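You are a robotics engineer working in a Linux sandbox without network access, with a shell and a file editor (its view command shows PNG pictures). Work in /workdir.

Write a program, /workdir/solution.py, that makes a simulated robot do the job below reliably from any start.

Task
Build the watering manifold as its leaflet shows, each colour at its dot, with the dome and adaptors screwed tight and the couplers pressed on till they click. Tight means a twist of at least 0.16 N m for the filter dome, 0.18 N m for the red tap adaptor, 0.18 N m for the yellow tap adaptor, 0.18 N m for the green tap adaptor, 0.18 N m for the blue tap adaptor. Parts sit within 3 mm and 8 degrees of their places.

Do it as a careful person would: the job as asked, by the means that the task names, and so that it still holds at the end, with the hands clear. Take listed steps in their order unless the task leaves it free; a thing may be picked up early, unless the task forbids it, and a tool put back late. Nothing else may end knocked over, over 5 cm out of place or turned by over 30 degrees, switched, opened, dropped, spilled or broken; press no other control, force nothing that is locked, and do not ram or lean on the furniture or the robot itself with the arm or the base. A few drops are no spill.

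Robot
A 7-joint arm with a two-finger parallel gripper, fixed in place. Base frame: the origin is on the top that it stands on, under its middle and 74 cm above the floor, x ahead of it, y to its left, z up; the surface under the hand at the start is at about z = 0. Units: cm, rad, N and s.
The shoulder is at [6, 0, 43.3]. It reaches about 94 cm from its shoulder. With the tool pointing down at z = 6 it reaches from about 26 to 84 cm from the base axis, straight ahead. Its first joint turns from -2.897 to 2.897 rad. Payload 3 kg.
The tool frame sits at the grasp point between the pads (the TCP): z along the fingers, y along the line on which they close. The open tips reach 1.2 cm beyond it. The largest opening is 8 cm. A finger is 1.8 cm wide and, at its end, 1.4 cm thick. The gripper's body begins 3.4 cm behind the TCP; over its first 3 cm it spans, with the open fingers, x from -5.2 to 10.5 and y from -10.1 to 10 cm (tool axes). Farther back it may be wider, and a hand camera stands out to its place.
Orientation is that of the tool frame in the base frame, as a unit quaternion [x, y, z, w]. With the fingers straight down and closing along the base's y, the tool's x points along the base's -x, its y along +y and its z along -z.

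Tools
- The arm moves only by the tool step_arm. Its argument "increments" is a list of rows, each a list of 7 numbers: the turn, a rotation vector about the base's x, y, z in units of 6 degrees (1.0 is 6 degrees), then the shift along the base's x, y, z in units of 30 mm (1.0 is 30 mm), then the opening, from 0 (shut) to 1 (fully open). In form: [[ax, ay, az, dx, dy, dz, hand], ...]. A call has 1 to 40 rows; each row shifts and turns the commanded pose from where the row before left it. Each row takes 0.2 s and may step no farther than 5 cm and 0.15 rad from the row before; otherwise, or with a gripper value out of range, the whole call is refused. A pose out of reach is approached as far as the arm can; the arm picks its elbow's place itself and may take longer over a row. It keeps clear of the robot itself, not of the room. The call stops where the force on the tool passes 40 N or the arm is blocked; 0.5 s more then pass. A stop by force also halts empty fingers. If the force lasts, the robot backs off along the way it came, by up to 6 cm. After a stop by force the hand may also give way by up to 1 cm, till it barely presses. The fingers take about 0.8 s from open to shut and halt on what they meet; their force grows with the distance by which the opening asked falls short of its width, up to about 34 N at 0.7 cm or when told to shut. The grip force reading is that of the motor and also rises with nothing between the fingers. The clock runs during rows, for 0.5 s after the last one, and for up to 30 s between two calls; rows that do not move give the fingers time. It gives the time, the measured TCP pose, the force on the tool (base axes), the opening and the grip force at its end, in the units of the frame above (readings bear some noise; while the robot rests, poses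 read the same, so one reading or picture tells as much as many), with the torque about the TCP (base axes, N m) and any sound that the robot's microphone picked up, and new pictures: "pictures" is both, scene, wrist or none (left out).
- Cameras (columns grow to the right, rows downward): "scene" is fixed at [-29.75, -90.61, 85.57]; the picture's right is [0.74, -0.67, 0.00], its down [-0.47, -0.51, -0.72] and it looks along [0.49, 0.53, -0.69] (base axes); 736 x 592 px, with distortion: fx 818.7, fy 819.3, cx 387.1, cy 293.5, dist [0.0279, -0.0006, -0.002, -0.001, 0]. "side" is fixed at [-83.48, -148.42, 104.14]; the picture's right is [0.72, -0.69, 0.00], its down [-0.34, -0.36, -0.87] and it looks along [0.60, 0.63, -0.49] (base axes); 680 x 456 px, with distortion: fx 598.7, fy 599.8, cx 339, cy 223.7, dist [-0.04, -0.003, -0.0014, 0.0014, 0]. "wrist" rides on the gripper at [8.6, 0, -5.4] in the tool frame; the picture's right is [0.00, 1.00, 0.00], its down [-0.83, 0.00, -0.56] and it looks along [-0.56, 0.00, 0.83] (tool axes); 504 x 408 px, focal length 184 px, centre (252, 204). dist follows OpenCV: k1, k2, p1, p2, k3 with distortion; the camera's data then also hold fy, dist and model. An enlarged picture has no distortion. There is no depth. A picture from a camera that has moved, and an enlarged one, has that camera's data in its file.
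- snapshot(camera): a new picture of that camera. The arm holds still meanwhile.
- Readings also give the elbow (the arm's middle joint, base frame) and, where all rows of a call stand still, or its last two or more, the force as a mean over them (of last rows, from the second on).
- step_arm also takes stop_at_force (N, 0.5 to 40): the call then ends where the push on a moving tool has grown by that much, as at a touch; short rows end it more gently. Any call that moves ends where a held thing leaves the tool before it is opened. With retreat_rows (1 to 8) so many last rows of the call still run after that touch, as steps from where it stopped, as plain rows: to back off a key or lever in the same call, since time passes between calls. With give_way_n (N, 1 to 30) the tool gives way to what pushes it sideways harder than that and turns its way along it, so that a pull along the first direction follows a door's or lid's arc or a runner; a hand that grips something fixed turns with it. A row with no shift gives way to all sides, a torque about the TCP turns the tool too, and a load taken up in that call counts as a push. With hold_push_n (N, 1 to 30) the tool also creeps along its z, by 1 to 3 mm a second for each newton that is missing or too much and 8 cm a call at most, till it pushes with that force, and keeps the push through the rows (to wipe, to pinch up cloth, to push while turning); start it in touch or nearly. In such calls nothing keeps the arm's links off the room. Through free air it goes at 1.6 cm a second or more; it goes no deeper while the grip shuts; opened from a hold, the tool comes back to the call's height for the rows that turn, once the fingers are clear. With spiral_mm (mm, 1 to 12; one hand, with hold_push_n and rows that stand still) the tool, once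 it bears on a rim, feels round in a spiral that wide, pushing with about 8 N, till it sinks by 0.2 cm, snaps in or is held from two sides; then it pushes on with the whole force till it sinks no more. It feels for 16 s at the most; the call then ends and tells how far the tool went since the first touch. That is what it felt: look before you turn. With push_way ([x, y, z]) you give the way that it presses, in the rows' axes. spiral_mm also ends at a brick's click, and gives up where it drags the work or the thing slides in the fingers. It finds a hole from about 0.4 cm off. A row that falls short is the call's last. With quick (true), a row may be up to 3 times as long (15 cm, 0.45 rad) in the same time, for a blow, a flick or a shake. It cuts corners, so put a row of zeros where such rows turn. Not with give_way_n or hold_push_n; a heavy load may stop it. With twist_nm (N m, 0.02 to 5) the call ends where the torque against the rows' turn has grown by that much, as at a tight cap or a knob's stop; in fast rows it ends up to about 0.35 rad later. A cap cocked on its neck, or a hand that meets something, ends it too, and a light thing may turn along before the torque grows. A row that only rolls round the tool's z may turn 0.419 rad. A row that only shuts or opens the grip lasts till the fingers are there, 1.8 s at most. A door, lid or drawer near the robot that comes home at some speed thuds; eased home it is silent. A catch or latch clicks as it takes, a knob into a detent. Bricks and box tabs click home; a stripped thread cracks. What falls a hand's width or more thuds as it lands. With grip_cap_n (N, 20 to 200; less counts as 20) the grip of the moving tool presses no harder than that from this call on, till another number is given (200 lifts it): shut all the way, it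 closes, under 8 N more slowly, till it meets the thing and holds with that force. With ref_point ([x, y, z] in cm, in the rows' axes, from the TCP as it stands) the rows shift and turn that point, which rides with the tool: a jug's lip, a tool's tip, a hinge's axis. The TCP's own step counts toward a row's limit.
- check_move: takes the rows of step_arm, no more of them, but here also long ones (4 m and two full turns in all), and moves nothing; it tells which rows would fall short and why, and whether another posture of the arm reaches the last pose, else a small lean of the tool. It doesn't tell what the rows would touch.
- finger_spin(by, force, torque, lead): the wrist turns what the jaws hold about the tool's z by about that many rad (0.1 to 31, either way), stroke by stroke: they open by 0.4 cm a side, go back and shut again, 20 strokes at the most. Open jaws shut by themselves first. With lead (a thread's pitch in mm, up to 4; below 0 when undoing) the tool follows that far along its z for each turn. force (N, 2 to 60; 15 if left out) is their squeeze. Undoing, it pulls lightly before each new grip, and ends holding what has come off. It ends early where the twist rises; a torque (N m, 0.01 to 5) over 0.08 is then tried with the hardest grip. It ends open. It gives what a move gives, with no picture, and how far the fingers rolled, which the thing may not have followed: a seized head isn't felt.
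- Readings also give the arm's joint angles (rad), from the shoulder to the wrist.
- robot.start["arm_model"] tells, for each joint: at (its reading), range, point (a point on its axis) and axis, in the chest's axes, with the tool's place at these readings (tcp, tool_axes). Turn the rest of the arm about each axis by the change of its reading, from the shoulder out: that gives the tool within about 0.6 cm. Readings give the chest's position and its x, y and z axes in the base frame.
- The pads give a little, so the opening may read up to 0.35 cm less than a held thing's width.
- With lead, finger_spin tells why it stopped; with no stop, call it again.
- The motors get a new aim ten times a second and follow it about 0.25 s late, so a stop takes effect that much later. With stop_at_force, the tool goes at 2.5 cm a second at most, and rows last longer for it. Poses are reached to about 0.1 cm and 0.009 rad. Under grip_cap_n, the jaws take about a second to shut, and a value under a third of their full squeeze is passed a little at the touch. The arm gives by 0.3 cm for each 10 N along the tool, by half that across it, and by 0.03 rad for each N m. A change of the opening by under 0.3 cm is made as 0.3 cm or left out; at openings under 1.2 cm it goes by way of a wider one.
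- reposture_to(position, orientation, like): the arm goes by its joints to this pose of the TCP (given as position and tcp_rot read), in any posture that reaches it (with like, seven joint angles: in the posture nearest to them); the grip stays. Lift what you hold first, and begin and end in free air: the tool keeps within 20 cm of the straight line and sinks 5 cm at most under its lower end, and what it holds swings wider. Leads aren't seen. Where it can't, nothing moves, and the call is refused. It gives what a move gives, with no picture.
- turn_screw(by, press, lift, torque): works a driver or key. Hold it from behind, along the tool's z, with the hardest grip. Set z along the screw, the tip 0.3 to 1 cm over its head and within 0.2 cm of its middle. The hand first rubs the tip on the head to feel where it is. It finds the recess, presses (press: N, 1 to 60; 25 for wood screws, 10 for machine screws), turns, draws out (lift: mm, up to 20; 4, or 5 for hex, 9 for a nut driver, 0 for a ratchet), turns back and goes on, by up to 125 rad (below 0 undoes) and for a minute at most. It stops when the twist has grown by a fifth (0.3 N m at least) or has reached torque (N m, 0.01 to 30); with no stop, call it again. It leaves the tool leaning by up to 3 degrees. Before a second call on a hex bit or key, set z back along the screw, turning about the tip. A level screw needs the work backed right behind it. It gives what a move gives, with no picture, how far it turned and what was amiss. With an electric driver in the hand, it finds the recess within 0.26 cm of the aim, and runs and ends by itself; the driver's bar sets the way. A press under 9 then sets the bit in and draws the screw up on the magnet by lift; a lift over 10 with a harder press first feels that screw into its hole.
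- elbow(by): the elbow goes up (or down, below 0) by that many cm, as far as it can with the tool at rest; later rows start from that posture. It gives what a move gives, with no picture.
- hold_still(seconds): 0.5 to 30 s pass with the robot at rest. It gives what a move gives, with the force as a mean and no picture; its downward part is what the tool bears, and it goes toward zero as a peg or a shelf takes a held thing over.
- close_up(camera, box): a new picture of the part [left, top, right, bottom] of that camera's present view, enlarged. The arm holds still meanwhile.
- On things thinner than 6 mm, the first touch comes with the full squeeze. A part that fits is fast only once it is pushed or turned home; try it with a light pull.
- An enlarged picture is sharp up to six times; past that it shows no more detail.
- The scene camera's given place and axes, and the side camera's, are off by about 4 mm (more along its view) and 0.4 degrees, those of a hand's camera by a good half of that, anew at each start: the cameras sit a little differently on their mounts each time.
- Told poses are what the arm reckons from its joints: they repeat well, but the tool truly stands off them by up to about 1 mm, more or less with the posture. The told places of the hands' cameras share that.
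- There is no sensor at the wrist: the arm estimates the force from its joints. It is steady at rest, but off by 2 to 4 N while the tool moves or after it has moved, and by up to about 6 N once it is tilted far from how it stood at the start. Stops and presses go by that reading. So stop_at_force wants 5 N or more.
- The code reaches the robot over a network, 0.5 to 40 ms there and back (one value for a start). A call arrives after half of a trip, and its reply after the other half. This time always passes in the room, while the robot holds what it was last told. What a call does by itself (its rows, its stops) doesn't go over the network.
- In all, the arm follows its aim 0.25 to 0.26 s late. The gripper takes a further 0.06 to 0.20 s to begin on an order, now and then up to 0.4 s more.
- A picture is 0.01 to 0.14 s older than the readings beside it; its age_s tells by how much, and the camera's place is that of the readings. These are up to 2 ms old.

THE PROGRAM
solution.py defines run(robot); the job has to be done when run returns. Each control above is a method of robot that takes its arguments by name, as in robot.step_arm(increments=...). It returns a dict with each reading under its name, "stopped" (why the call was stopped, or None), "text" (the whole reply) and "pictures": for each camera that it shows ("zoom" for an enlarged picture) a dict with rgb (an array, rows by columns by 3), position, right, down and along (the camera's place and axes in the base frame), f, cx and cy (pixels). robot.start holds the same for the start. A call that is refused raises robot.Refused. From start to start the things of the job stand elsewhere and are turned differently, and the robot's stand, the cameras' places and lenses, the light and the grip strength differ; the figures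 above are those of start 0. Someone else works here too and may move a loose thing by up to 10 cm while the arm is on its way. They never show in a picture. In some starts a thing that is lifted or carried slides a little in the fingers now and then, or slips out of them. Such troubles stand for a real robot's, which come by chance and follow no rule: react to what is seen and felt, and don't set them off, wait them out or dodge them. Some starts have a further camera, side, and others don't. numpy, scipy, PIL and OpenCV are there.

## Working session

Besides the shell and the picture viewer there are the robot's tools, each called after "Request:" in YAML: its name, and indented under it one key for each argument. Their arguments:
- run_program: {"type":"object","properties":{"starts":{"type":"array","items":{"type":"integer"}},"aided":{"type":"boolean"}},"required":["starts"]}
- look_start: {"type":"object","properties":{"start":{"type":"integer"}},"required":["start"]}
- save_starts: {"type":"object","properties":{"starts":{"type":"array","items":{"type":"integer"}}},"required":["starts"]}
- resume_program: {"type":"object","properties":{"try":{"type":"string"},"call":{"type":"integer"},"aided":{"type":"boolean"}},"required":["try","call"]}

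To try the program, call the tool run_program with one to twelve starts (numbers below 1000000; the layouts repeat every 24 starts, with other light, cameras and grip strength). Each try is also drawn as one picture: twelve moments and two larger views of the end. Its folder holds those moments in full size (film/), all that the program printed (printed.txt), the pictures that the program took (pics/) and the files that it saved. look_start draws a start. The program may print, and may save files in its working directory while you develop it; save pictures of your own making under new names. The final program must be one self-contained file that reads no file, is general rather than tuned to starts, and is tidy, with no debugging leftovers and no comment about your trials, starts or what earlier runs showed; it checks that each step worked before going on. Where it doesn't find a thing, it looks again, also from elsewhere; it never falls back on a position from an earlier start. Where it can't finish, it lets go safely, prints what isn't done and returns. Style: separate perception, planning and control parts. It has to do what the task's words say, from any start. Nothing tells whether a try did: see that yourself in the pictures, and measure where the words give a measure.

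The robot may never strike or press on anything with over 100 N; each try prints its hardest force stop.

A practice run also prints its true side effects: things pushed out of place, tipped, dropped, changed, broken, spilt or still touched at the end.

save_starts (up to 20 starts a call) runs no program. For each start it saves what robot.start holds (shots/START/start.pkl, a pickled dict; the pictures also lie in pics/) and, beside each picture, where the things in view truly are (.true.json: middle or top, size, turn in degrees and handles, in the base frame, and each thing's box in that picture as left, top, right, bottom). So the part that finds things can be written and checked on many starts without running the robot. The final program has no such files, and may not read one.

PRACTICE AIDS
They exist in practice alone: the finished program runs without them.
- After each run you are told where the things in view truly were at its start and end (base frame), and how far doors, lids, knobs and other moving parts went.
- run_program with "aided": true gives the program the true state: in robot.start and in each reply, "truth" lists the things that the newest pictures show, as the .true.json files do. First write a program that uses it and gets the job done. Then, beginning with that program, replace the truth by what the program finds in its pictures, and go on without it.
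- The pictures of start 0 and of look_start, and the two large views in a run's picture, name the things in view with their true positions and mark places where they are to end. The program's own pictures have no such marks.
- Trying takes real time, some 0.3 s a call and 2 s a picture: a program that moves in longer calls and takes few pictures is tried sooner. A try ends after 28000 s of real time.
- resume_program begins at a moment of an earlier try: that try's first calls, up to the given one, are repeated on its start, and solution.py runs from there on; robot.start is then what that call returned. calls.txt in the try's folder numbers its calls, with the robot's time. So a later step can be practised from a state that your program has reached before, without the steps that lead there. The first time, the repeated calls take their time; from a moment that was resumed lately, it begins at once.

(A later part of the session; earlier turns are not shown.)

```bash
cd /workdir/dev; cat src/50_driver.py src/51_hand.py src/55_scout.py src/23_stock.py src/24_eyes.py
```

```text
# ======================================================================================
# Control
# ======================================================================================

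ROW_TIME = 0.2
ROW_SHIFT = 3.0
ROW_TURN = np.radians(6)
STILL = np.zeros(6)


def line_rows(start, goal, speed):
    """Rows that lead straight from one pose to another."""
    shift, turn = goal[:3, 3] - start[:3, 3], turn_between(start, goal)
    count = min(int(max(np.linalg.norm(shift) / (speed * ROW_TIME), np.linalg.norm(turn) / 0.1)) + 1, 40)
    return [np.r_[turn / ROW_TURN, shift / ROW_SHIFT] / count] * count


def roll_rows(tool, angle):
    """Rows that only roll the tool round its own z."""
    count = int(abs(angle) / 0.27) + 1
    return [np.r_[tool[:3, 2] * angle / ROW_TURN, 0, 0, 0] / count] * count


class Driver:
    """Moves the arm and the fingers, and keeps the newest readings."""

    def __init__(self, robot):
        self.robot = robot
        self.sounds = ''
        self.note(robot.start)
        self.opening = self.width

    def note(self, reply, aim=None):
        """Take in a reply; `aim` is the commanded pose, from which the next rows count."""
        self.reply = reply
        self.sounds += str(reply.get('heard') or '')
        self.tool = pose(Rotation.from_quat(reply['tcp_rot']).as_matrix(), reply['position'])
        self.joints = np.array(reply['joint angles'], float)
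        self.force = np.array(reply.get('mean force', reply['force']), float)
        self.twist = float(reply['wrist_torque'][2])
        self.width = float(reply['width'])
        self.aim = aim if aim is not None and not reply['stopped'] else self.tool
        return reply['stopped']

    def step(self, rows, aim, openings=None, **options):
        """Run rows, at the present opening or at one for each; returns why they were stopped, or None."""
        openings = openings or [self.opening] * len(rows)
        self.opening = openings[-1]
        increments = np.column_stack([rows, np.clip(np.array(openings) / FULL_OPENING, 0, 1)])
        try:
            return self.note(self.robot.step_arm(increments=increments.tolist(), **options), aim)
        except self.robot.Refused as refusal:
            raise Trouble(f'a move was refused: {refusal}') from None

    def rest(self, rows=1):
        self.step([STILL] * rows, self.aim)

    def set_opening(self, opening, **options):
        self.step([STILL], self.aim, [opening], **options)

    def move(self, goal, speed=10.0, **options):
        shift = goal[:3, 3] - self.aim[:3, 3]
        stopped = self.step(line_rows(self.aim, goal, speed), goal, **options)
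        if stopped and "on the row's line" in self.reply['text']:
            self.aim = shifted(goal, unit(shift) * ((self.tool[:3, 3] - goal[:3, 3]) @ unit(shift)))
        return stopped

    def roll(self, angle, **options):
        return self.step(roll_rows(self.aim, angle), self.aim @ pose(spin(Z, angle)), **options)

    def follow(self, way, longest_leg=1.6):
        """Go through postures, in legs short enough to stay close to the checked way."""
        for start, goal in zip([self.joints] + way, way):
            postures_along = np.linspace(start, goal, int(np.abs(goal - start).max() / longest_leg) + 2)
            for leg in zip(postures_along, postures_along[1:]):
                stopped = self.go_by_joints(*leg)
                if stopped:
                    raise Trouble(f'the arm was stopped on its way: {stopped}')

    def go_by_joints(self, start, goal):
        """Where the arm will not take the goal's posture, the tool goes the same way in postures of its choice."""
        tool = tool_pose(goal)
        try:
            return self.note(self.robot.reposture_to(
                position=tool[:3, 3].tolist(), like=goal.tolist(),
                orientation=Rotation.from_matrix(tool[:3, :3]).as_quat().tolist()), tool)
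        except self.robot.Refused:
            tools = tool_pose(np.linspace(start, goal, int(np.abs(goal - start).max() / 0.25) + 2)[1:])
            return next(filter(None, map(self.move, tools)), None)


class Hand(Driver):
    """What the robot does by feel."""

    TOUCH = 6.0         # N
    GIVE = 0.03         # cm a newton along the tool; half of that across it
    PITCH = 0.2         # of the threads
    STROKES_HOME = 12   # that it takes to run a part down its thread

    def __init__(self, robot):
        super().__init__(robot)
        self.held = None    # the part in the fingers, in the tool's frame

    def travel(self, planner, joints):
        load = self.held and carry(self.held.pose, self.held.shape.hull)
        try:
            self.follow(planner.way(self.joints, joints, round(self.width, 1), load), 0.5 if self.held else 1.6)
            self.rest()
        finally:
            self.check_hold()

    def go(self, goal, speed=10.0):
        """A straight move on which nothing should be met."""
        stopped = self.move(goal, speed)
        self.check_hold()
        if stopped:
            raise Trouble(f'the hand was stopped: {stopped}')

    def rise(self, height):
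        self.go(shifted(self.aim, max(height - self.aim[2, 3], 0) * Z))

    def check_hold(self):
        if self.held and (self.width < 0.4 or 'left the tool' in str(self.reply['stopped'])):
            self.held = None
            raise Trouble('the part slipped out of the fingers')

    def touch(self, goal, expected=0.0):
        """Move gently till something is met, within `expected` of the goal if all is well. Returns the way left."""
        left = np.inf
        while self.move(goal, 2.5, stop_at_force=self.TOUCH):
            self.check_hold()
            before, left = left, np.linalg.norm(goal[:3, 3] - self.tool[:3, 3])
            if left < expected or before - left < 0.25:
                return left
        self.check_hold()
        return 0.0

    def shut_on(self, shape):
        self.set_opening(0.0, grip_cap_n=shape.squeeze)
        self.await_grip(shape)

    def await_grip(self, shape):
        for _ in range(2):
            if self.width > 2 * shape.radius + 0.1:
                self.rest(3)

    def let_go(self, opening):
        self.held = None
        self.set_opening(opening)

    def regrip(self, tool, shape):
        """Open, move and roll to a pose nearby, and take hold of the part there."""
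        self.held = None
        angle = turn_between(self.aim, tool) @ tool[:3, 2]
        rows = [STILL] + line_rows(self.aim, tool @ pose(spin(Z, -angle)), 4.0) + roll_rows(tool, angle) + [STILL] * 2
        self.step(rows, tool, [release_for(shape)] * (len(rows) - 1) + [0.0], grip_cap_n=shape.squeeze)
        self.await_grip(shape)
        if np.abs(inverse(tool) @ self.tool - pose()).max() > 0.4 or not shape.fits_grip(self.width):
            raise Trouble('the fingers do not find the part on its seat')

    def feel_for_bore(self, reach_mm):
        self.step([STILL] * 3, None, hold_push_n=8.0, spiral_mm=reach_mm)
        self.check_hold()

    def press(self, until):
        """Push down in steps, yielding sideways, till `until` holds or the push is as hard as the arm allows."""
        self.rest(2)
        idle, push, start = self.force, 0.0, self.aim
        while not until(push) and push < 33 and start[2, 3] - self.aim[2, 3] < 3:
            sideways = (self.force - idle) * (1, 1, 0) * self.GIVE / 3
            if self.move(shifted(self.aim, sideways - min(0.2, (36 - push) * self.GIVE) * Z)):
                break
            push = self.force[2] - idle[2]
        self.move(self.tool)

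    def shove(self):
        """A push that ends at the arm's own force limit."""
        self.move(shifted(self.aim, -2.5 * Z), 0.6)
        self.move(self.tool)

    def resists_pull(self):
        self.rest(2)
        start, idle = self.aim, self.force
        self.move(shifted(start, 14 * self.GIVE * Z))
        self.rest(2)
        pull = idle[2] - self.force[2]
        self.move(start)
        return pull > 7

    def screw(self, home, seat):
        """Run a part down its thread and on till the fingers slip on it; whether the twist then shows it tight.

        `home` is the tool's pose at the start of a stroke once the part is home."""
        idle, twists = [], []
        for count in range(self.STROKES_HOME + 10):
            left = max(self.STROKES_HOME - count - 1, 0) * STROKE * self.PITCH / (2 * np.pi)
            self.regrip(shifted(home, left * Z), seat.shape)
            if count < self.STROKES_HOME:
                self.roll(STROKE, twist_nm=0.5)
                idle.append(self.twist)
                continue
            for _ in range(6):
                self.roll(STROKE / 6)
                twists.append(self.twist - np.median(idle))
                if len(twists) >= 9 and np.mean(twists[-9:]) > seat.twist and max(twists[-9:]) > 1.5 * seat.twist:
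                    return True
        return False


# ======================================================================================
# The job
# ======================================================================================

SURE = 0.38         # the least match at which a fit is believed
SURVEY = ((-28, -8), (-28, -30), (0, -30), (28, -30), (28, -8))


def first_sight(robot, eyes, hand, kinematics):
    """A rough world, from the start's pictures or else from a look all round."""
    views = [View.of(picture) for picture in robot.start['pictures'].values()]
    for roll in (None, *np.linspace(kinematics.low[6] + 0.3, kinematics.high[6] - 0.3, 5)):
        if roll is not None:
            hand.follow([np.r_[hand.joints[:6], roll]])
            hand.rest()
            views = eyes.fixed() + [eyes.wide()]
        manifold = find_manifold(views)
        if manifold is not None:
            return World(manifold, find_bench(views, manifold))
    raise Trouble('the manifold is nowhere to be seen')


class Scout:
    """Takes the camera round and keeps the world up to date."""

    def __init__(self, eyes, hand, planner):
        self.eyes, self.hand, self.planner, self.world = eyes, hand, planner, planner.world
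        self.grey = None

    def go_look(self, target, distance, **options):
        """Bring the camera over a place; whether that could be done."""
        joints = self.planner.look(target, distance, self.hand.joints, **options)
        if joints is not None:
            self.hand.travel(self.planner, joints)
        return joints is not None

    def learn_manifold(self):
        """Read the dots from several sides: that gives the seats and the error in the camera's told pose."""
        world = self.world
        for distance in (22, 27, 32, 24, 29):
            wides, closes = zip(*self.views_of_dots(distance))
            votes, sightings = np.zeros((len(DOTS), len(COLOURS))), []
            for view in closes:
                found = find_dots(view, world.manifold, 0.8)
                for number, colour, _ in found:
                    votes[number, COLOURS.index(colour)] += 1
                rims = carry(world.manifold, DOTS[:, None] + ring(DOT_RADIUS + 0.1, 0.05, 12))
                covered = hidden(view.eye, rims, world.pipework()[1:]).any(axis=1)
                sightings.append([(number, pixel) for number, _, pixel in found if not covered[number]])
            colours = [COLOURS[best] for best in votes.argmax(axis=1)]
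            if sum(map(len, sightings)) < 8 or len(set(colours)) < len(DOTS) or not votes.any(axis=1).all():
                continue
            manifold, error, misfit = fit_camera_error(world.manifold, closes, sightings)
            if misfit < 0.1:
                world.manifold, world.seats, self.eyes.error = manifold, seats_in_order(colours), error
                wides = [replace(view, camera=view.camera @ error) for view in wides]
                world.bench = find_bench(wides, manifold)
                beside = carry(manifold, [(x, y, 0) for x in range(-20, 21) for y in (-9, -7.5, 7.5, 9)])
                self.grey = usual_grey(np.array([view.colours(beside) for view in wides]))
                return
        raise Trouble('the dots on the manifold cannot be read')

    def views_of_dots(self, distance):
        """A wide and an enlarged view of the dots from each side, keeping track of the manifold."""
        world, views = self.world, []
        for side in (-1.57, -2.9, -0.25, 1.57):
            middle = carry(world.manifold, DOTS.mean(axis=0))
            if not self.go_look(middle, distance, side=yaw_of(world.manifold) + side, outline=ring(1, 0.3, 4)):
                continue
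            wide = self.eyes.wide()
            seen = find_manifold([wide])
            if seen is not None:
                frames = [world.manifold] + [seen @ flat_pose(count * OUTLET_SPACING, 0, 0) for count in (0, -1, 1)]
                world.manifold = max(frames, key=lambda frame: len(find_dots(wide, frame, 0.5)))
            views.append((wide, self.eyes.close(self.hand.tool, carry(world.manifold, DOTS.mean(axis=0)), 12.5)))
        if not views:
            raise Trouble('the manifold is out of reach')
        return views

    def check_manifold(self, shape):
        """Fit the manifold to the dots under the hand; returns how far it has moved, infinity if that is unsure."""
        def way_to(frame):
            return np.linalg.norm(carry(frame, DOTS) - carry(before, DOTS), axis=1).max()

        world, view = self.world, self.eyes.wide()
        before, colours = world.manifold, [seat.colour for seat in world.seats[-len(DOTS):]]
        for attempt in range(2):
            numbers = self.planner.dots_in_view(self.hand.tool, shape)
            sightings = [(number, pixel) for number, colour, pixel in find_dots(view, world.manifold, 0.5)
                         if number in numbers and colour == colours[number]]
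            if len(sightings) >= 2:
                manifold, misfit = fit_manifold(world.manifold, view, sightings)
                if misfit < 0.1:
                    world.manifold = manifold
                    return way_to(manifold)
            seen = find_manifold([view] + (self.eyes.fixed() if attempt else []), colours)
            world.manifold = before if seen is None else seen
        if way_to(world.manifold) < 2.5:
            world.manifold = before
        return np.inf

    def examine(self, place, shapes, colour, likely_axis=Z):
        """Look closely at a place, and note the part that is there, if any."""
        world, hand = self.world, self.hand
        others = [part for part in world.loose if np.linalg.norm((part.middle - place)[:2]) > 2.2]
        solids = replace(world, loose=others).solids() + BODY + hand_solids(hand.tool, hand.width)
        view = self.eyes.close(hand.tool, place, 6.5)
        part = identify(view, place, shapes, colour, solids, world.level_at(place), likely_axis)
        if part.match < SURE:
            return None
        world.loose = [other for other in world.loose if np.linalg.norm(other.middle - part.middle) > 1.5 and (
            part.shape is INSERT or other.shape is not part.shape or other.colour != part.colour)] + [part]
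        return part

    def recheck(self, part):
        """A known part as it is seen now; it is forgotten if it is gone."""
        self.world.loose = [other for other in self.world.loose if other is not part]
        return self.examine(part.middle, (part.shape,), part.colour, part.axis)

    def take_stock(self, near=None):
        """Note the parts in view that are not known yet, and look again at the known ones near a place."""
        world = self.world
        overview = Overview(self.eyes.wide(), world)
        block, whole = overview.block() or (None, False)
        if block and (whole or not world.block):
            world.block = block
        for part in list(world.loose) if near is not None else ():
            if np.linalg.norm((part.middle - near)[:2]) < 13 and overview.sees(carry(part.pose, part.shape.hull)).all():
                self.recheck(part)
        for spot in overview.spots():
            shapes = [shape for shape in spot.shapes if any(
                seat.shape is shape and seat.colour == spot.colour and not seat.filled for seat in world.seats)]
            if shapes and not any(overview.explains(part, spot) for part in world.loose):
                self.examine(spot.place, shapes, spot.colour)

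    def survey(self):
        for x, y in SURVEY:
            if self.go_look(carry(self.world.bench, (x, y, 0)), 36):
                self.take_stock()
        self.search(self.world.all_known, carry(self.world.bench, (0, -20, 0)))

    def look_round(self, place, side=None):
        if self.go_look(np.array([*place[:2], 1.5]), 30, side=side):
            self.take_stock(near=place)

    def search(self, found, near):
        """Look over the bench, outwards from a place, till `found` holds."""
        world = self.world
        places = level_grid(world.bench, (-42, -48), (43, 9), 14, 0.0).reshape(-1, 3)
        places = places[np.min([solid.distance(places + 8 * Z) for solid in STAND + [world.leaflet()]], axis=0) > 2]
        places = [near] * 3 + sorted(places, key=lambda place: np.linalg.norm(place - near))
        for count, place in enumerate(places):
            if found():
                return
            self.look_round(place, side=2.2 * count)

    def in_hand(self):
        """The held part, in the tool's frame, as it is seen to sit between the pads."""
        hand, held = self.hand, self.hand.held
        view = self.eyes.close(hand.tool, carry(hand.tool, held.middle), held.shape.length / 2 + 1.8)
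        return fit_in_hand(view, hand.tool, held, hand.width, self.grey)

    def height_over_seat(self, seat):
        """How far above its home the part on a seat is seen to be; 0 if it cannot be made out."""
        hand, part = self.hand, self.world.on_seat(seat)
        view = self.eyes.close(hand.tool, part.middle, part.shape.length / 2 + 2.5)
        seen = fit_on_seat(view, part, self.world.solids(without=seat) + hand_solids(hand.tool, hand.width), self.grey)
        return (seen.middle[2] - part.middle[2]) * (seen.match > SURE)


# ======================================================================================
# Perception: taking stock of the bench, and the cameras
# ======================================================================================

@dataclass
class Spot:
    """Something seen on the bench, with the shapes and the colour that it may have."""
    place: np.ndarray
    shapes: tuple
    colour: str = None


class Overview:
    """A wide view of the hand camera, laid flat on the bench."""

    STEP = 0.2
    LEVEL = 1.6
    BORDER = 2.5

    def __init__(self, view, world):
        self.view, self.world = view, world
        middle = carry(inverse(world.bench), view.eye)[:2]
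        span = min(1.5 * view.eye[2], 50)
        low = np.maximum(middle - span, np.array([-BENCH_HALF_WIDTH, BENCH_FRONT]) + self.BORDER)
        high = np.minimum(middle + span, np.array([BENCH_HALF_WIDTH, BENCH_BACK]) - self.BORDER)
        self.grid = level_grid(world.bench, low, high, self.STEP, self.LEVEL)
        self.clear = self.sees(self.grid)
        rgb = np.where(self.clear[..., None], view.colours(self.grid), np.nan)
        self.tints = Tints(rgb, self.background(rgb))

    def sees(self, points):
        """Whether points are in the picture, sharp enough, and not behind anything that is known to be there."""
        world, offset = self.world, points - self.view.eye
        distance = np.linalg.norm(offset, axis=-1)
        seen = self.view.shows(points, 5) & (distance < 54) & (-offset[..., 2] > 0.6 * distance)
        print_on_plate = [post(world.manifold, DOT_RADIUS, 0, self.LEVEL, *dot[:2]) for dot in DOTS]
        print_on_plate.append(box(world.manifold, (-16.7, -4.7, 0), (-10.3, -3.3, self.LEVEL)))
        masks = [replace(solid, margin=solid.margin + 0.4)
                 for solid in world.pipework() + print_on_plate + [world.leaflet()] + BODY]
        masks.append(box(world.bench, (-LEAFLET_WIDTH / 2 - 1, -1, 0), (LEAFLET_WIDTH / 2 + 1, BENCH_BACK, 2)))
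        seen[seen] = ~hidden(self.view.eye, points[seen], masks)
        return seen

    def background(self, rgb):
        """The bench's own grey at each place, which changes slowly with the light."""
        coarse = rgb[::4, ::4].copy()
        coarse[self.world.plate().distance(self.grid[::4, ::4]) < 1.5] = np.nan
        coarse = np.where(np.isnan(coarse), usual_grey(coarse), coarse)
        smooth = cv2.blur(cv2.medianBlur(coarse.astype(np.uint8), 25).astype(np.float32), (7, 7))
        return cv2.resize(smooth, rgb.shape[1::-1]) + 1

    @cached_property
    def wood(self):
        tints = self.tints
        mask = (tints.near_hue(HUES['wood'], 9) > 0.5) & (tints.saturation > 0.12) & (tints.saturation < 0.55)
        return max(blobs(mask, 20 / self.STEP ** 2), key=np.sum, default=None)

    def block(self):
        """A box round the wooden block and whether all of it is in view, or None."""
        if self.wood is None:
            return None
        middle, size, degrees = cv2.minAreaRect(self.grid[self.wood][:, :2].astype(np.float32))
        half = np.array(size) / 2
        whole = self.clear[cv2.dilate(self.wood.astype(np.uint8), np.ones((5, 5))) > 0].all()
        return box(flat_pose(*middle, np.radians(degrees)), (*-half, 0), (*half, BLOCK_HEIGHT)), whole

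    def spots(self):
        """The places where something stands out from the bench, the surest kinds first."""
        tints = self.tints
        off_wood = True if self.wood is None else cv2.dilate(self.wood.astype(np.uint8), np.ones((7, 7))) == 0
        kinds = [(tints.vivid(colour) > 0.5, 0.6, (ADAPTOR, COUPLER), colour) for colour in COLOURS]
        kinds += [((tints.whiteness > 0.66) & (tints.saturation < 0.17), 0.8, (INSERT, SCREEN, DOME), None),
                  ((tints.near_hue(HUES['orange'], 9) > 0.5) & (tints.saturation > 0.17) & off_wood, 0.4, (SCREEN,), None)]
        return [Spot(self.grid[blob].mean(axis=0), shapes, colour) for mask, least, shapes, colour in kinds
                for blob in blobs(mask & self.clear, least / self.STEP ** 2)
                if blob.sum() < 70 / self.STEP ** 2 and (INSERT not in shapes or self.stands_out(blob))]

    def stands_out(self, blob):
        """Whether a blob is lighter than the bench on nearly all sides."""
        near, far = (cv2.dilate(blob.astype(np.uint8), np.ones((size, size))) > 0 for size in (5, 11))
        inside, around = self.tints.whiteness[blob], self.tints.whiteness[far & ~near & self.clear]
        return len(around) > 0.5 * np.sum(far & ~near) and inside.mean() > np.percentile(around, 75) + 0.45

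    def explains(self, part, spot):
        beyond = spot.place + 2 * unit(spot.place - self.view.eye)
        return spot.colour in (None, part.colour) and hidden(self.view.eye, beyond, part.solids(0.5))


class Eyes:
    """Takes the pictures, and makes up for the error in the hand camera's told pose."""

    FINGER_ROW = 0.61

    def __init__(self, robot, tool):
        self.robot = robot
        self.lens = View.of(robot.start['pictures']['wrist'])
        self.lens.clear_rows = self.FINGER_ROW * self.lens.size[1]
        self.mount = inverse(tool) @ self.lens.camera
        self.error = pose()
        self.latest = self.lens

    def expected(self, tool):
        """The hand camera's view from a pose of the tool, without a fresh picture."""
        return replace(self.lens, camera=tool @ self.mount @ self.error)

    def fixed(self):
        return [View.of(self.robot.snapshot(camera=name)['pictures'][name])
                for name in self.robot.start['pictures'] if name != 'wrist']

    def wide(self):
        view = View.of(self.robot.snapshot(camera='wrist')['pictures']['wrist'])
        self.latest = replace(view, camera=view.camera @ self.error, clear_rows=self.lens.clear_rows)
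        return self.latest

    def close(self, tool, target, radius):
        """An enlarged picture of what lies within a radius of the target."""
        lens = self.expected(tool)
        pixels = lens.project(carry(axis_pose(target, target - lens.eye), ring(radius, 0, 12)))
        low, high = np.nanmin(pixels, axis=0), np.nanmax(pixels, axis=0)
        half = np.clip(np.max((high - low) / lens.size), 1 / 6, 1) * lens.size / 2
        middle = np.clip((low + high) / 2, half, lens.size - half)
        reply = self.robot.close_up(camera='wrist', box=np.r_[middle - half, middle + half].tolist())
        view = View.of(reply['pictures']['zoom'])
        view.camera = view.camera @ self.error
        return view.exposed_like(self.latest if np.allclose(self.latest.camera, view.camera, atol=0.01) else self.wide())
```

```bash
cd /workdir/dev; cat src/20_view.py
```

```text
# ======================================================================================
# Perception: pictures and paints
# ======================================================================================

HUES = {'red': 2, 'orange': 20, 'wood': 29, 'brass': 42, 'yellow': 47, 'green': 128, 'blue': -140}
HUE_SPREADS = {'red': 12, 'orange': 9, 'brass': 16, 'yellow': 12, 'green': 36, 'blue': 24}
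OPPONENTS = np.array([[2 / 3, 0], [-1 / 3, 3 ** -0.5], [-1 / 3, -3 ** -0.5]], np.float32)


def ramp(value, start, end):
    return np.clip((value - start) / (end - start), 0, 1)


def lookup(image, pixels):
    """Bilinear samples of an image; nan outside it."""
    flat = np.nan_to_num(pixels.reshape(-1, 2) - 0.5, nan=-9).astype(np.float32)
    count, width = len(flat), 1024
    flat = np.vstack([flat, np.zeros((-count % width, 2), np.float32)]).reshape(-1, width, 2)
    values = cv2.remap(image, flat, None, cv2.INTER_LINEAR, borderMode=cv2.BORDER_CONSTANT, borderValue=(np.nan,) * 4)
    return values.reshape(-1, *image.shape[2:])[:count].reshape(pixels.shape[:-1] + image.shape[2:])


@dataclass
class View:
    """A picture with its camera, whose pose has x to the right, y down and z along the view."""
    rgb: np.ndarray
    camera: np.ndarray
    focal: np.ndarray
    centre: np.ndarray
    distortion: tuple = (0,) * 5
    clear_rows: float = np.inf      # farther down the hand itself is in the picture

    @classmethod
    def of(cls, picture):
        axes = Rotation.from_matrix(np.column_stack([picture[key] for key in ('right', 'down', 'along')]))
        return cls(np.asarray(picture['rgb'], np.float32), pose(axes.as_matrix(), picture['position']),
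                   np.array([picture['f'], picture.get('fy', picture['f'])], float),
                   np.array([picture['cx'], picture['cy']], float), tuple(picture.get('dist', (0,) * 5)))

    @property
    def eye(self):
        return self.camera[:3, 3]

    @property
    def size(self):
        return np.array(self.rgb.shape[1::-1])

    def project(self, points):
        local = (points - self.eye) @ self.camera[:3, :3]
        depth = np.where(local[..., 2] > 0.3 * np.linalg.norm(local, axis=-1), local[..., 2], np.nan)
        x, y = local[..., 0] / depth, local[..., 1] / depth
        if any(self.distortion):
            k1, k2, p1, p2, k3 = self.distortion
            r2 = np.minimum(x * x + y * y, 3.0)
            gain = 1 + r2 * (k1 + r2 * (k2 + r2 * k3))
            x, y = (x * gain + 2 * p1 * x * y + p2 * (r2 + 2 * x * x),
                    y * gain + 2 * p2 * x * y + p1 * (r2 + 2 * y * y))
        return np.stack([x, y], axis=-1) * self.focal + self.centre

    def rays(self, pixels):
        """Directions through pixels of a view without distortion."""
        slopes = (pixels - self.centre) / self.focal
        return np.concatenate([slopes, np.ones_like(slopes[..., :1])], axis=-1) @ self.camera[:3, :3].T

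    @property
    def pixels(self):
        return np.stack(np.meshgrid(*[np.arange(count) + 0.5 for count in self.size]), axis=-1)

    def exposed_like(self, wide):
        """This enlarged view at the exposure of a wide one from the same place, which fills in its clipped lights."""
        other = np.nan_to_num(lookup(wide.rgb, wide.project(self.eye + self.rays(self.pixels))))
        sound = (self.rgb < 235) & (other > 20)
        gain = np.median(self.rgb[sound] / other[sound]) if sound.any() else 1.0
        return replace(self, rgb=np.maximum(self.rgb / gain, ramp(self.rgb, 235, 250) * other).astype(np.float32))

    def on_level(self, pixels, level):
        rays = self.rays(pixels)
        return self.eye + rays * ((level - self.eye[2]) / np.minimum(rays[..., 2:], -1e-6))

    def shows(self, points, border=2):
        pixels = self.project(points)
        return ((pixels > border) & (pixels < np.minimum(self.size, (np.inf, self.clear_rows)) - border)).all(axis=-1)

    def colours(self, points):
        return np.where(self.shows(points, 1)[..., None], lookup(self.rgb, self.project(points)), np.nan)

    def patch(self, target, radius, scale):
        """The surroundings of a point, as a camera turned straight at it sees them at `scale` px a cm."""
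        size = 2 * int(radius * scale)
        distance = np.linalg.norm(target - self.eye)
        patch = View(np.empty((size, size, 3)), axis_pose(self.eye, target - self.eye), np.full(2, scale * distance),
                     np.full(2, size / 2))
        coarser = self.focal[0] / ((target - self.eye) @ self.camera[:3, 2]) / scale
        rgb = cv2.GaussianBlur(self.rgb, (0, 0), 0.5 * coarser) if coarser > 1 else self.rgb
        patch.rgb = lookup(rgb, self.project(self.eye + patch.rays(patch.pixels)))
        return patch


class Tints:
    """Lightness, saturation and hue of colours, measured against the grey of the bench."""

    def __init__(self, rgb, grey):
        relative = np.nan_to_num(rgb / grey, nan=1.0)
        self.light = relative.mean(axis=-1)
        headroom = 255 / np.max(grey, axis=-1) - 1
        self.whiteness = (self.light - 1) / np.clip(0.7 * headroom, 0.06, 0.3)
        chroma = relative @ OPPONENTS / np.maximum(self.light, 0.2)[..., None]
        self.saturation = np.linalg.norm(chroma, axis=-1)
        self.hue = np.degrees(np.arctan2(chroma[..., 1], chroma[..., 0]))

    def near_hue(self, hue, tolerance):
        return ramp(np.abs((self.hue - hue + 180) % 360 - 180), 1.5 * tolerance, 0.75 * tolerance)

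    def vivid(self, paint, tolerance=None):
        return ramp(self.saturation, 0.16, 0.32) * self.near_hue(HUES[paint], tolerance or HUE_SPREADS[paint])


def usual_grey(rgb):
    """The median of the dull colours among these."""
    rgb = rgb.reshape(-1, 3)
    rgb = rgb[np.isfinite(rgb[:, 0])]
    dull = np.ptp(rgb, axis=1) < 0.4 * rgb.max(axis=1)
    return np.median(rgb[dull], axis=0) + 1 if dull.sum() > 20 else np.full(3, 128.0)


def level_grid(frame, low, high, step, level):
    xs, ys = (np.arange(a, b, step) for a, b in zip(low, high))
    return carry(frame, np.stack([*np.meshgrid(xs, ys), np.full((len(ys), len(xs)), level)], axis=-1))


def blobs(mask, least):
    """The connected pieces of a mask that have at least so many pixels, as masks."""
    count, labels, stats, _ = cv2.connectedComponentsWithStats(mask.astype(np.uint8))
    return [labels == label for label in range(1, count) if stats[label, cv2.CC_STAT_AREA] >= least]


def hidden(eye, points, solids):
    """Which points lie behind or inside one of the solids, seen from the eye."""
    result = np.zeros(np.broadcast_shapes(np.shape(eye), points.shape)[:-1], bool)
    for solid in solids:
        result |= solid.cuts(eye, points)
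    return result


# ======================================================================================
# Perception: manifold, leaflet and block
# ======================================================================================

def manifold_match(view, grey, frames, colours):
    """How much a view looks like the manifold at each of these frames, from 0 to 1."""
    def tints(points):
        return Tints(view.colours(carry(frames, points)), grey)

    def share(points, evidence):
        return np.where(view.shows(carry(frames, points)), evidence, 0.4).mean(axis=-1)

    def dark(points):
        plate = tints(points)
        return ramp(plate.light / lit_bench, 0.8, 0.65) * (plate.saturation < 0.3)

    around = tints([(x, y, 0) for x in np.linspace(-20, 20, 7) for y in (-8, 8)]).light
    lit_bench = np.percentile(around, 75, axis=-1, keepdims=True)
    pipe = [(x, 0, 4.5) for x in np.arange(-10.0, 16.0)]
    plate = [(x, y, PLATE_TOP) for x in np.linspace(-16.5, 16.5, 16) for y in (-4.2, 4.2)]
    dots = np.max([tints(DOTS).vivid(colour, 18) * [known in (colour, None) for known in colours]
                   for colour in COLOURS], axis=0) * np.maximum(dark(DOTS - 2.2 * X), dark(DOTS + 2.2 * X))
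    brass = ramp(share(pipe, tints(pipe).vivid('brass')), 0, 0.25)
    return share(DOTS, dots) ** 2 * brass * share(plate, dark(plate))


def find_manifold(views, colours=(None,) * len(DOTS)):
    """The manifold's rough frame, from a row of dots in any of the views, or None."""
    step = 0.25
    grid = level_grid(pose(), (-70, -95), (95, 95), step, PLATE_TOP)
    best, best_match = None, 0.36
    for view in views:
        rgb = view.colours(grid)
        grey = usual_grey(rgb)
        tints = Tints(rgb, grey)
        spots = [grid[blob].mean(axis=0) for colour in COLOURS
                 for blob in blobs(tints.vivid(colour, 18) > 0.5, 1.0 / step ** 2) if blob.sum() < 9 / step ** 2]
        frames = []
        for a, b in product(spots, spots):
            gaps = np.linalg.norm(b - a) / OUTLET_SPACING
            if 1 <= round(gaps) <= 3 and abs(gaps / round(gaps) - 1) < 0.1:
                row = flat_pose(*(a + b)[:2] / 2, np.arctan2(b[1] - a[1], b[0] - a[0]))
                frames += [row @ flat_pose(-x - round(gaps) * OUTLET_SPACING / 2, -DOTS[0, 1], 0)
                           for x in OUTLET_X[:-round(gaps)]]
        if frames:
            matches = manifold_match(view, grey, np.array(frames), colours)
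            if matches.max() > best_match:
                best, best_match = frames[matches.argmax()], matches.max()
    return best


def find_dots(view, manifold, reach):
    """The dots that a view shows whole, each within reach of its place: (number, colour, pixel)."""
    step, found = 0.04, []
    for number, dot in enumerate(DOTS):
        span = DOT_RADIUS + reach + 0.3
        grid = level_grid(manifold, dot[:2] - span, dot[:2] + span, step, PLATE_TOP)
        rgb = view.colours(grid)
        tints = Tints(rgb, usual_grey(rgb) * 2)
        for colour in COLOURS:
            for blob in blobs(tints.vivid(colour, 18) > 0.5, 2.5 / step ** 2):
                disc = dot_disc(np.nan_to_num(rgb), grid, grid[blob].mean(axis=0), step)
                if disc is not None and view.shows(disc + ring(DOT_RADIUS + 0.2, 0, 8)).all():
                    found.append((number, colour, view.project(disc)))
    return found


def dot_disc(rgb, grid, guess, step):
    """The middle of the disc about a guess, cut out halfway between its colour and the plate's."""
    distance = np.linalg.norm(grid - guess, axis=-1)
    inner = np.median(rgb[distance < 0.6 * DOT_RADIUS], axis=0)
    outer = np.median(rgb[np.abs(distance - DOT_RADIUS - 0.3) < 0.08], axis=0)
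    share = (rgb - outer) @ (inner - outer) / max(np.sum((inner - outer) ** 2), 1.0)
    points = grid[(share > 0.5) & (distance < DOT_RADIUS + 0.3)]
    if abs(np.sqrt(len(points) / np.pi) * step - DOT_RADIUS) > 0.13:
        return None
    spread = np.sqrt(np.linalg.eigvalsh(np.cov(points[:, :2].T)))
    return points.mean(axis=0) if spread[1] < 1.1 * spread[0] and spread[1] < 0.58 * DOT_RADIUS else None


def dot_misfit(view, camera, dot, pixel):
    """By how many cm a dot is seen beside its place, if the view was taken from this pose."""
    return (replace(view, camera=camera).project(dot) - pixel) * np.linalg.norm(dot - view.eye) / view.focal


def fit_within(leeway, misfits):
    """The unknowns, each believed to lie within its leeway of zero, with the least misfits; and the largest of those."""
    leeway = np.array(leeway, float)
    best = least_squares(lambda x: np.r_[np.ravel(misfits(x)) / 0.01, x / leeway], 0 * leeway, x_scale=leeway,
                         loss='soft_l1', f_scale=2.0).x
    return best, np.abs(misfits(best)).max()


def fit_manifold(manifold, view, sightings):
    """The manifold's frame that explains a view's dots, given as (number, pixel); and the largest misfit."""
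    def frame(x):
        return flat_pose(*manifold[:2, 3], yaw_of(manifold)) @ pose(spin(Z, x[3]), x[:3])

    best, misfit = fit_within([5, 5, 0.05, 0.1], lambda x: [
        dot_misfit(view, view.camera, carry(frame(x), DOTS[number]), pixel) for number, pixel in sightings])
    return frame(best), misfit


def fit_camera_error(manifold, views, sightings):
    """The manifold's frame and the error in the hand camera's told pose, and the largest misfit.

    Each view has its sightings of dots, as (number, pixel), and may be a little off its told place."""
    def frames(x):
        return manifold @ flat_pose(*x[:3]), pose(Rotation.from_rotvec(x[3:6]).as_matrix(), x[6:9])

    def misfits(x):
        frame, error = frames(x)
        return [dot_misfit(view, shifted(view.camera @ error, offset), carry(frame, DOTS[number]), pixel)
                for view, seen, offset in zip(views, sightings, x[9:].reshape(-1, 3)) for number, pixel in seen]

    best, misfit = fit_within([5, 5, 0.2] + [0.004] * 3 + [0.25] * 3 + [0.04] * 3 * len(views), misfits)
    return *frames(best), misfit


def find_bench(views, manifold):
    """The bench's frame, from the leaflet's outline on the far side of the manifold."""
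    if manifold[:3, 1] @ manifold[:3, 3] < 0:
        manifold = manifold @ flat_pose(0, 0, np.pi)
    half, along = LEAFLET_WIDTH / 2, np.linspace(0.06, 0.94, 9)
    outline = np.array([((2 * t - 1) * half, y, 0) for y in (0, LEAFLET_HEIGHT) for t in along]
                       + [(x, t * LEAFLET_HEIGHT, 0) for x in (-half, half) for t in along])
    inward = np.repeat([Y, -Y, X, -X], len(along), axis=0)
    bench = manifold @ flat_pose(0, 9, 0)
    for spans, steps, gap in (((12, 6, 0.2), (1, 0.75, 0.025), 0.8), ((1.2, 1.2, 0.03), (0.3, 0.3, 0.01), 0.5)):
        frames = np.array([bench @ flat_pose(*offset)
                           for offset in product(*(np.arange(-s, s + 1e-6, d) for s, d in zip(spans, steps)))])
        total = np.zeros(len(frames))
        for view in views:
            inside, outside = (view.colours(carry(leaflet_face(frames), outline + side * gap * inward))[..., 1]
                               for side in (0.8, -1.2))
            total += np.nansum(np.clip((inside - outside) / (inside + outside + 1), -0.15, 0.15), axis=1)
        bench = frames[total.argmax()]
    return bench
```

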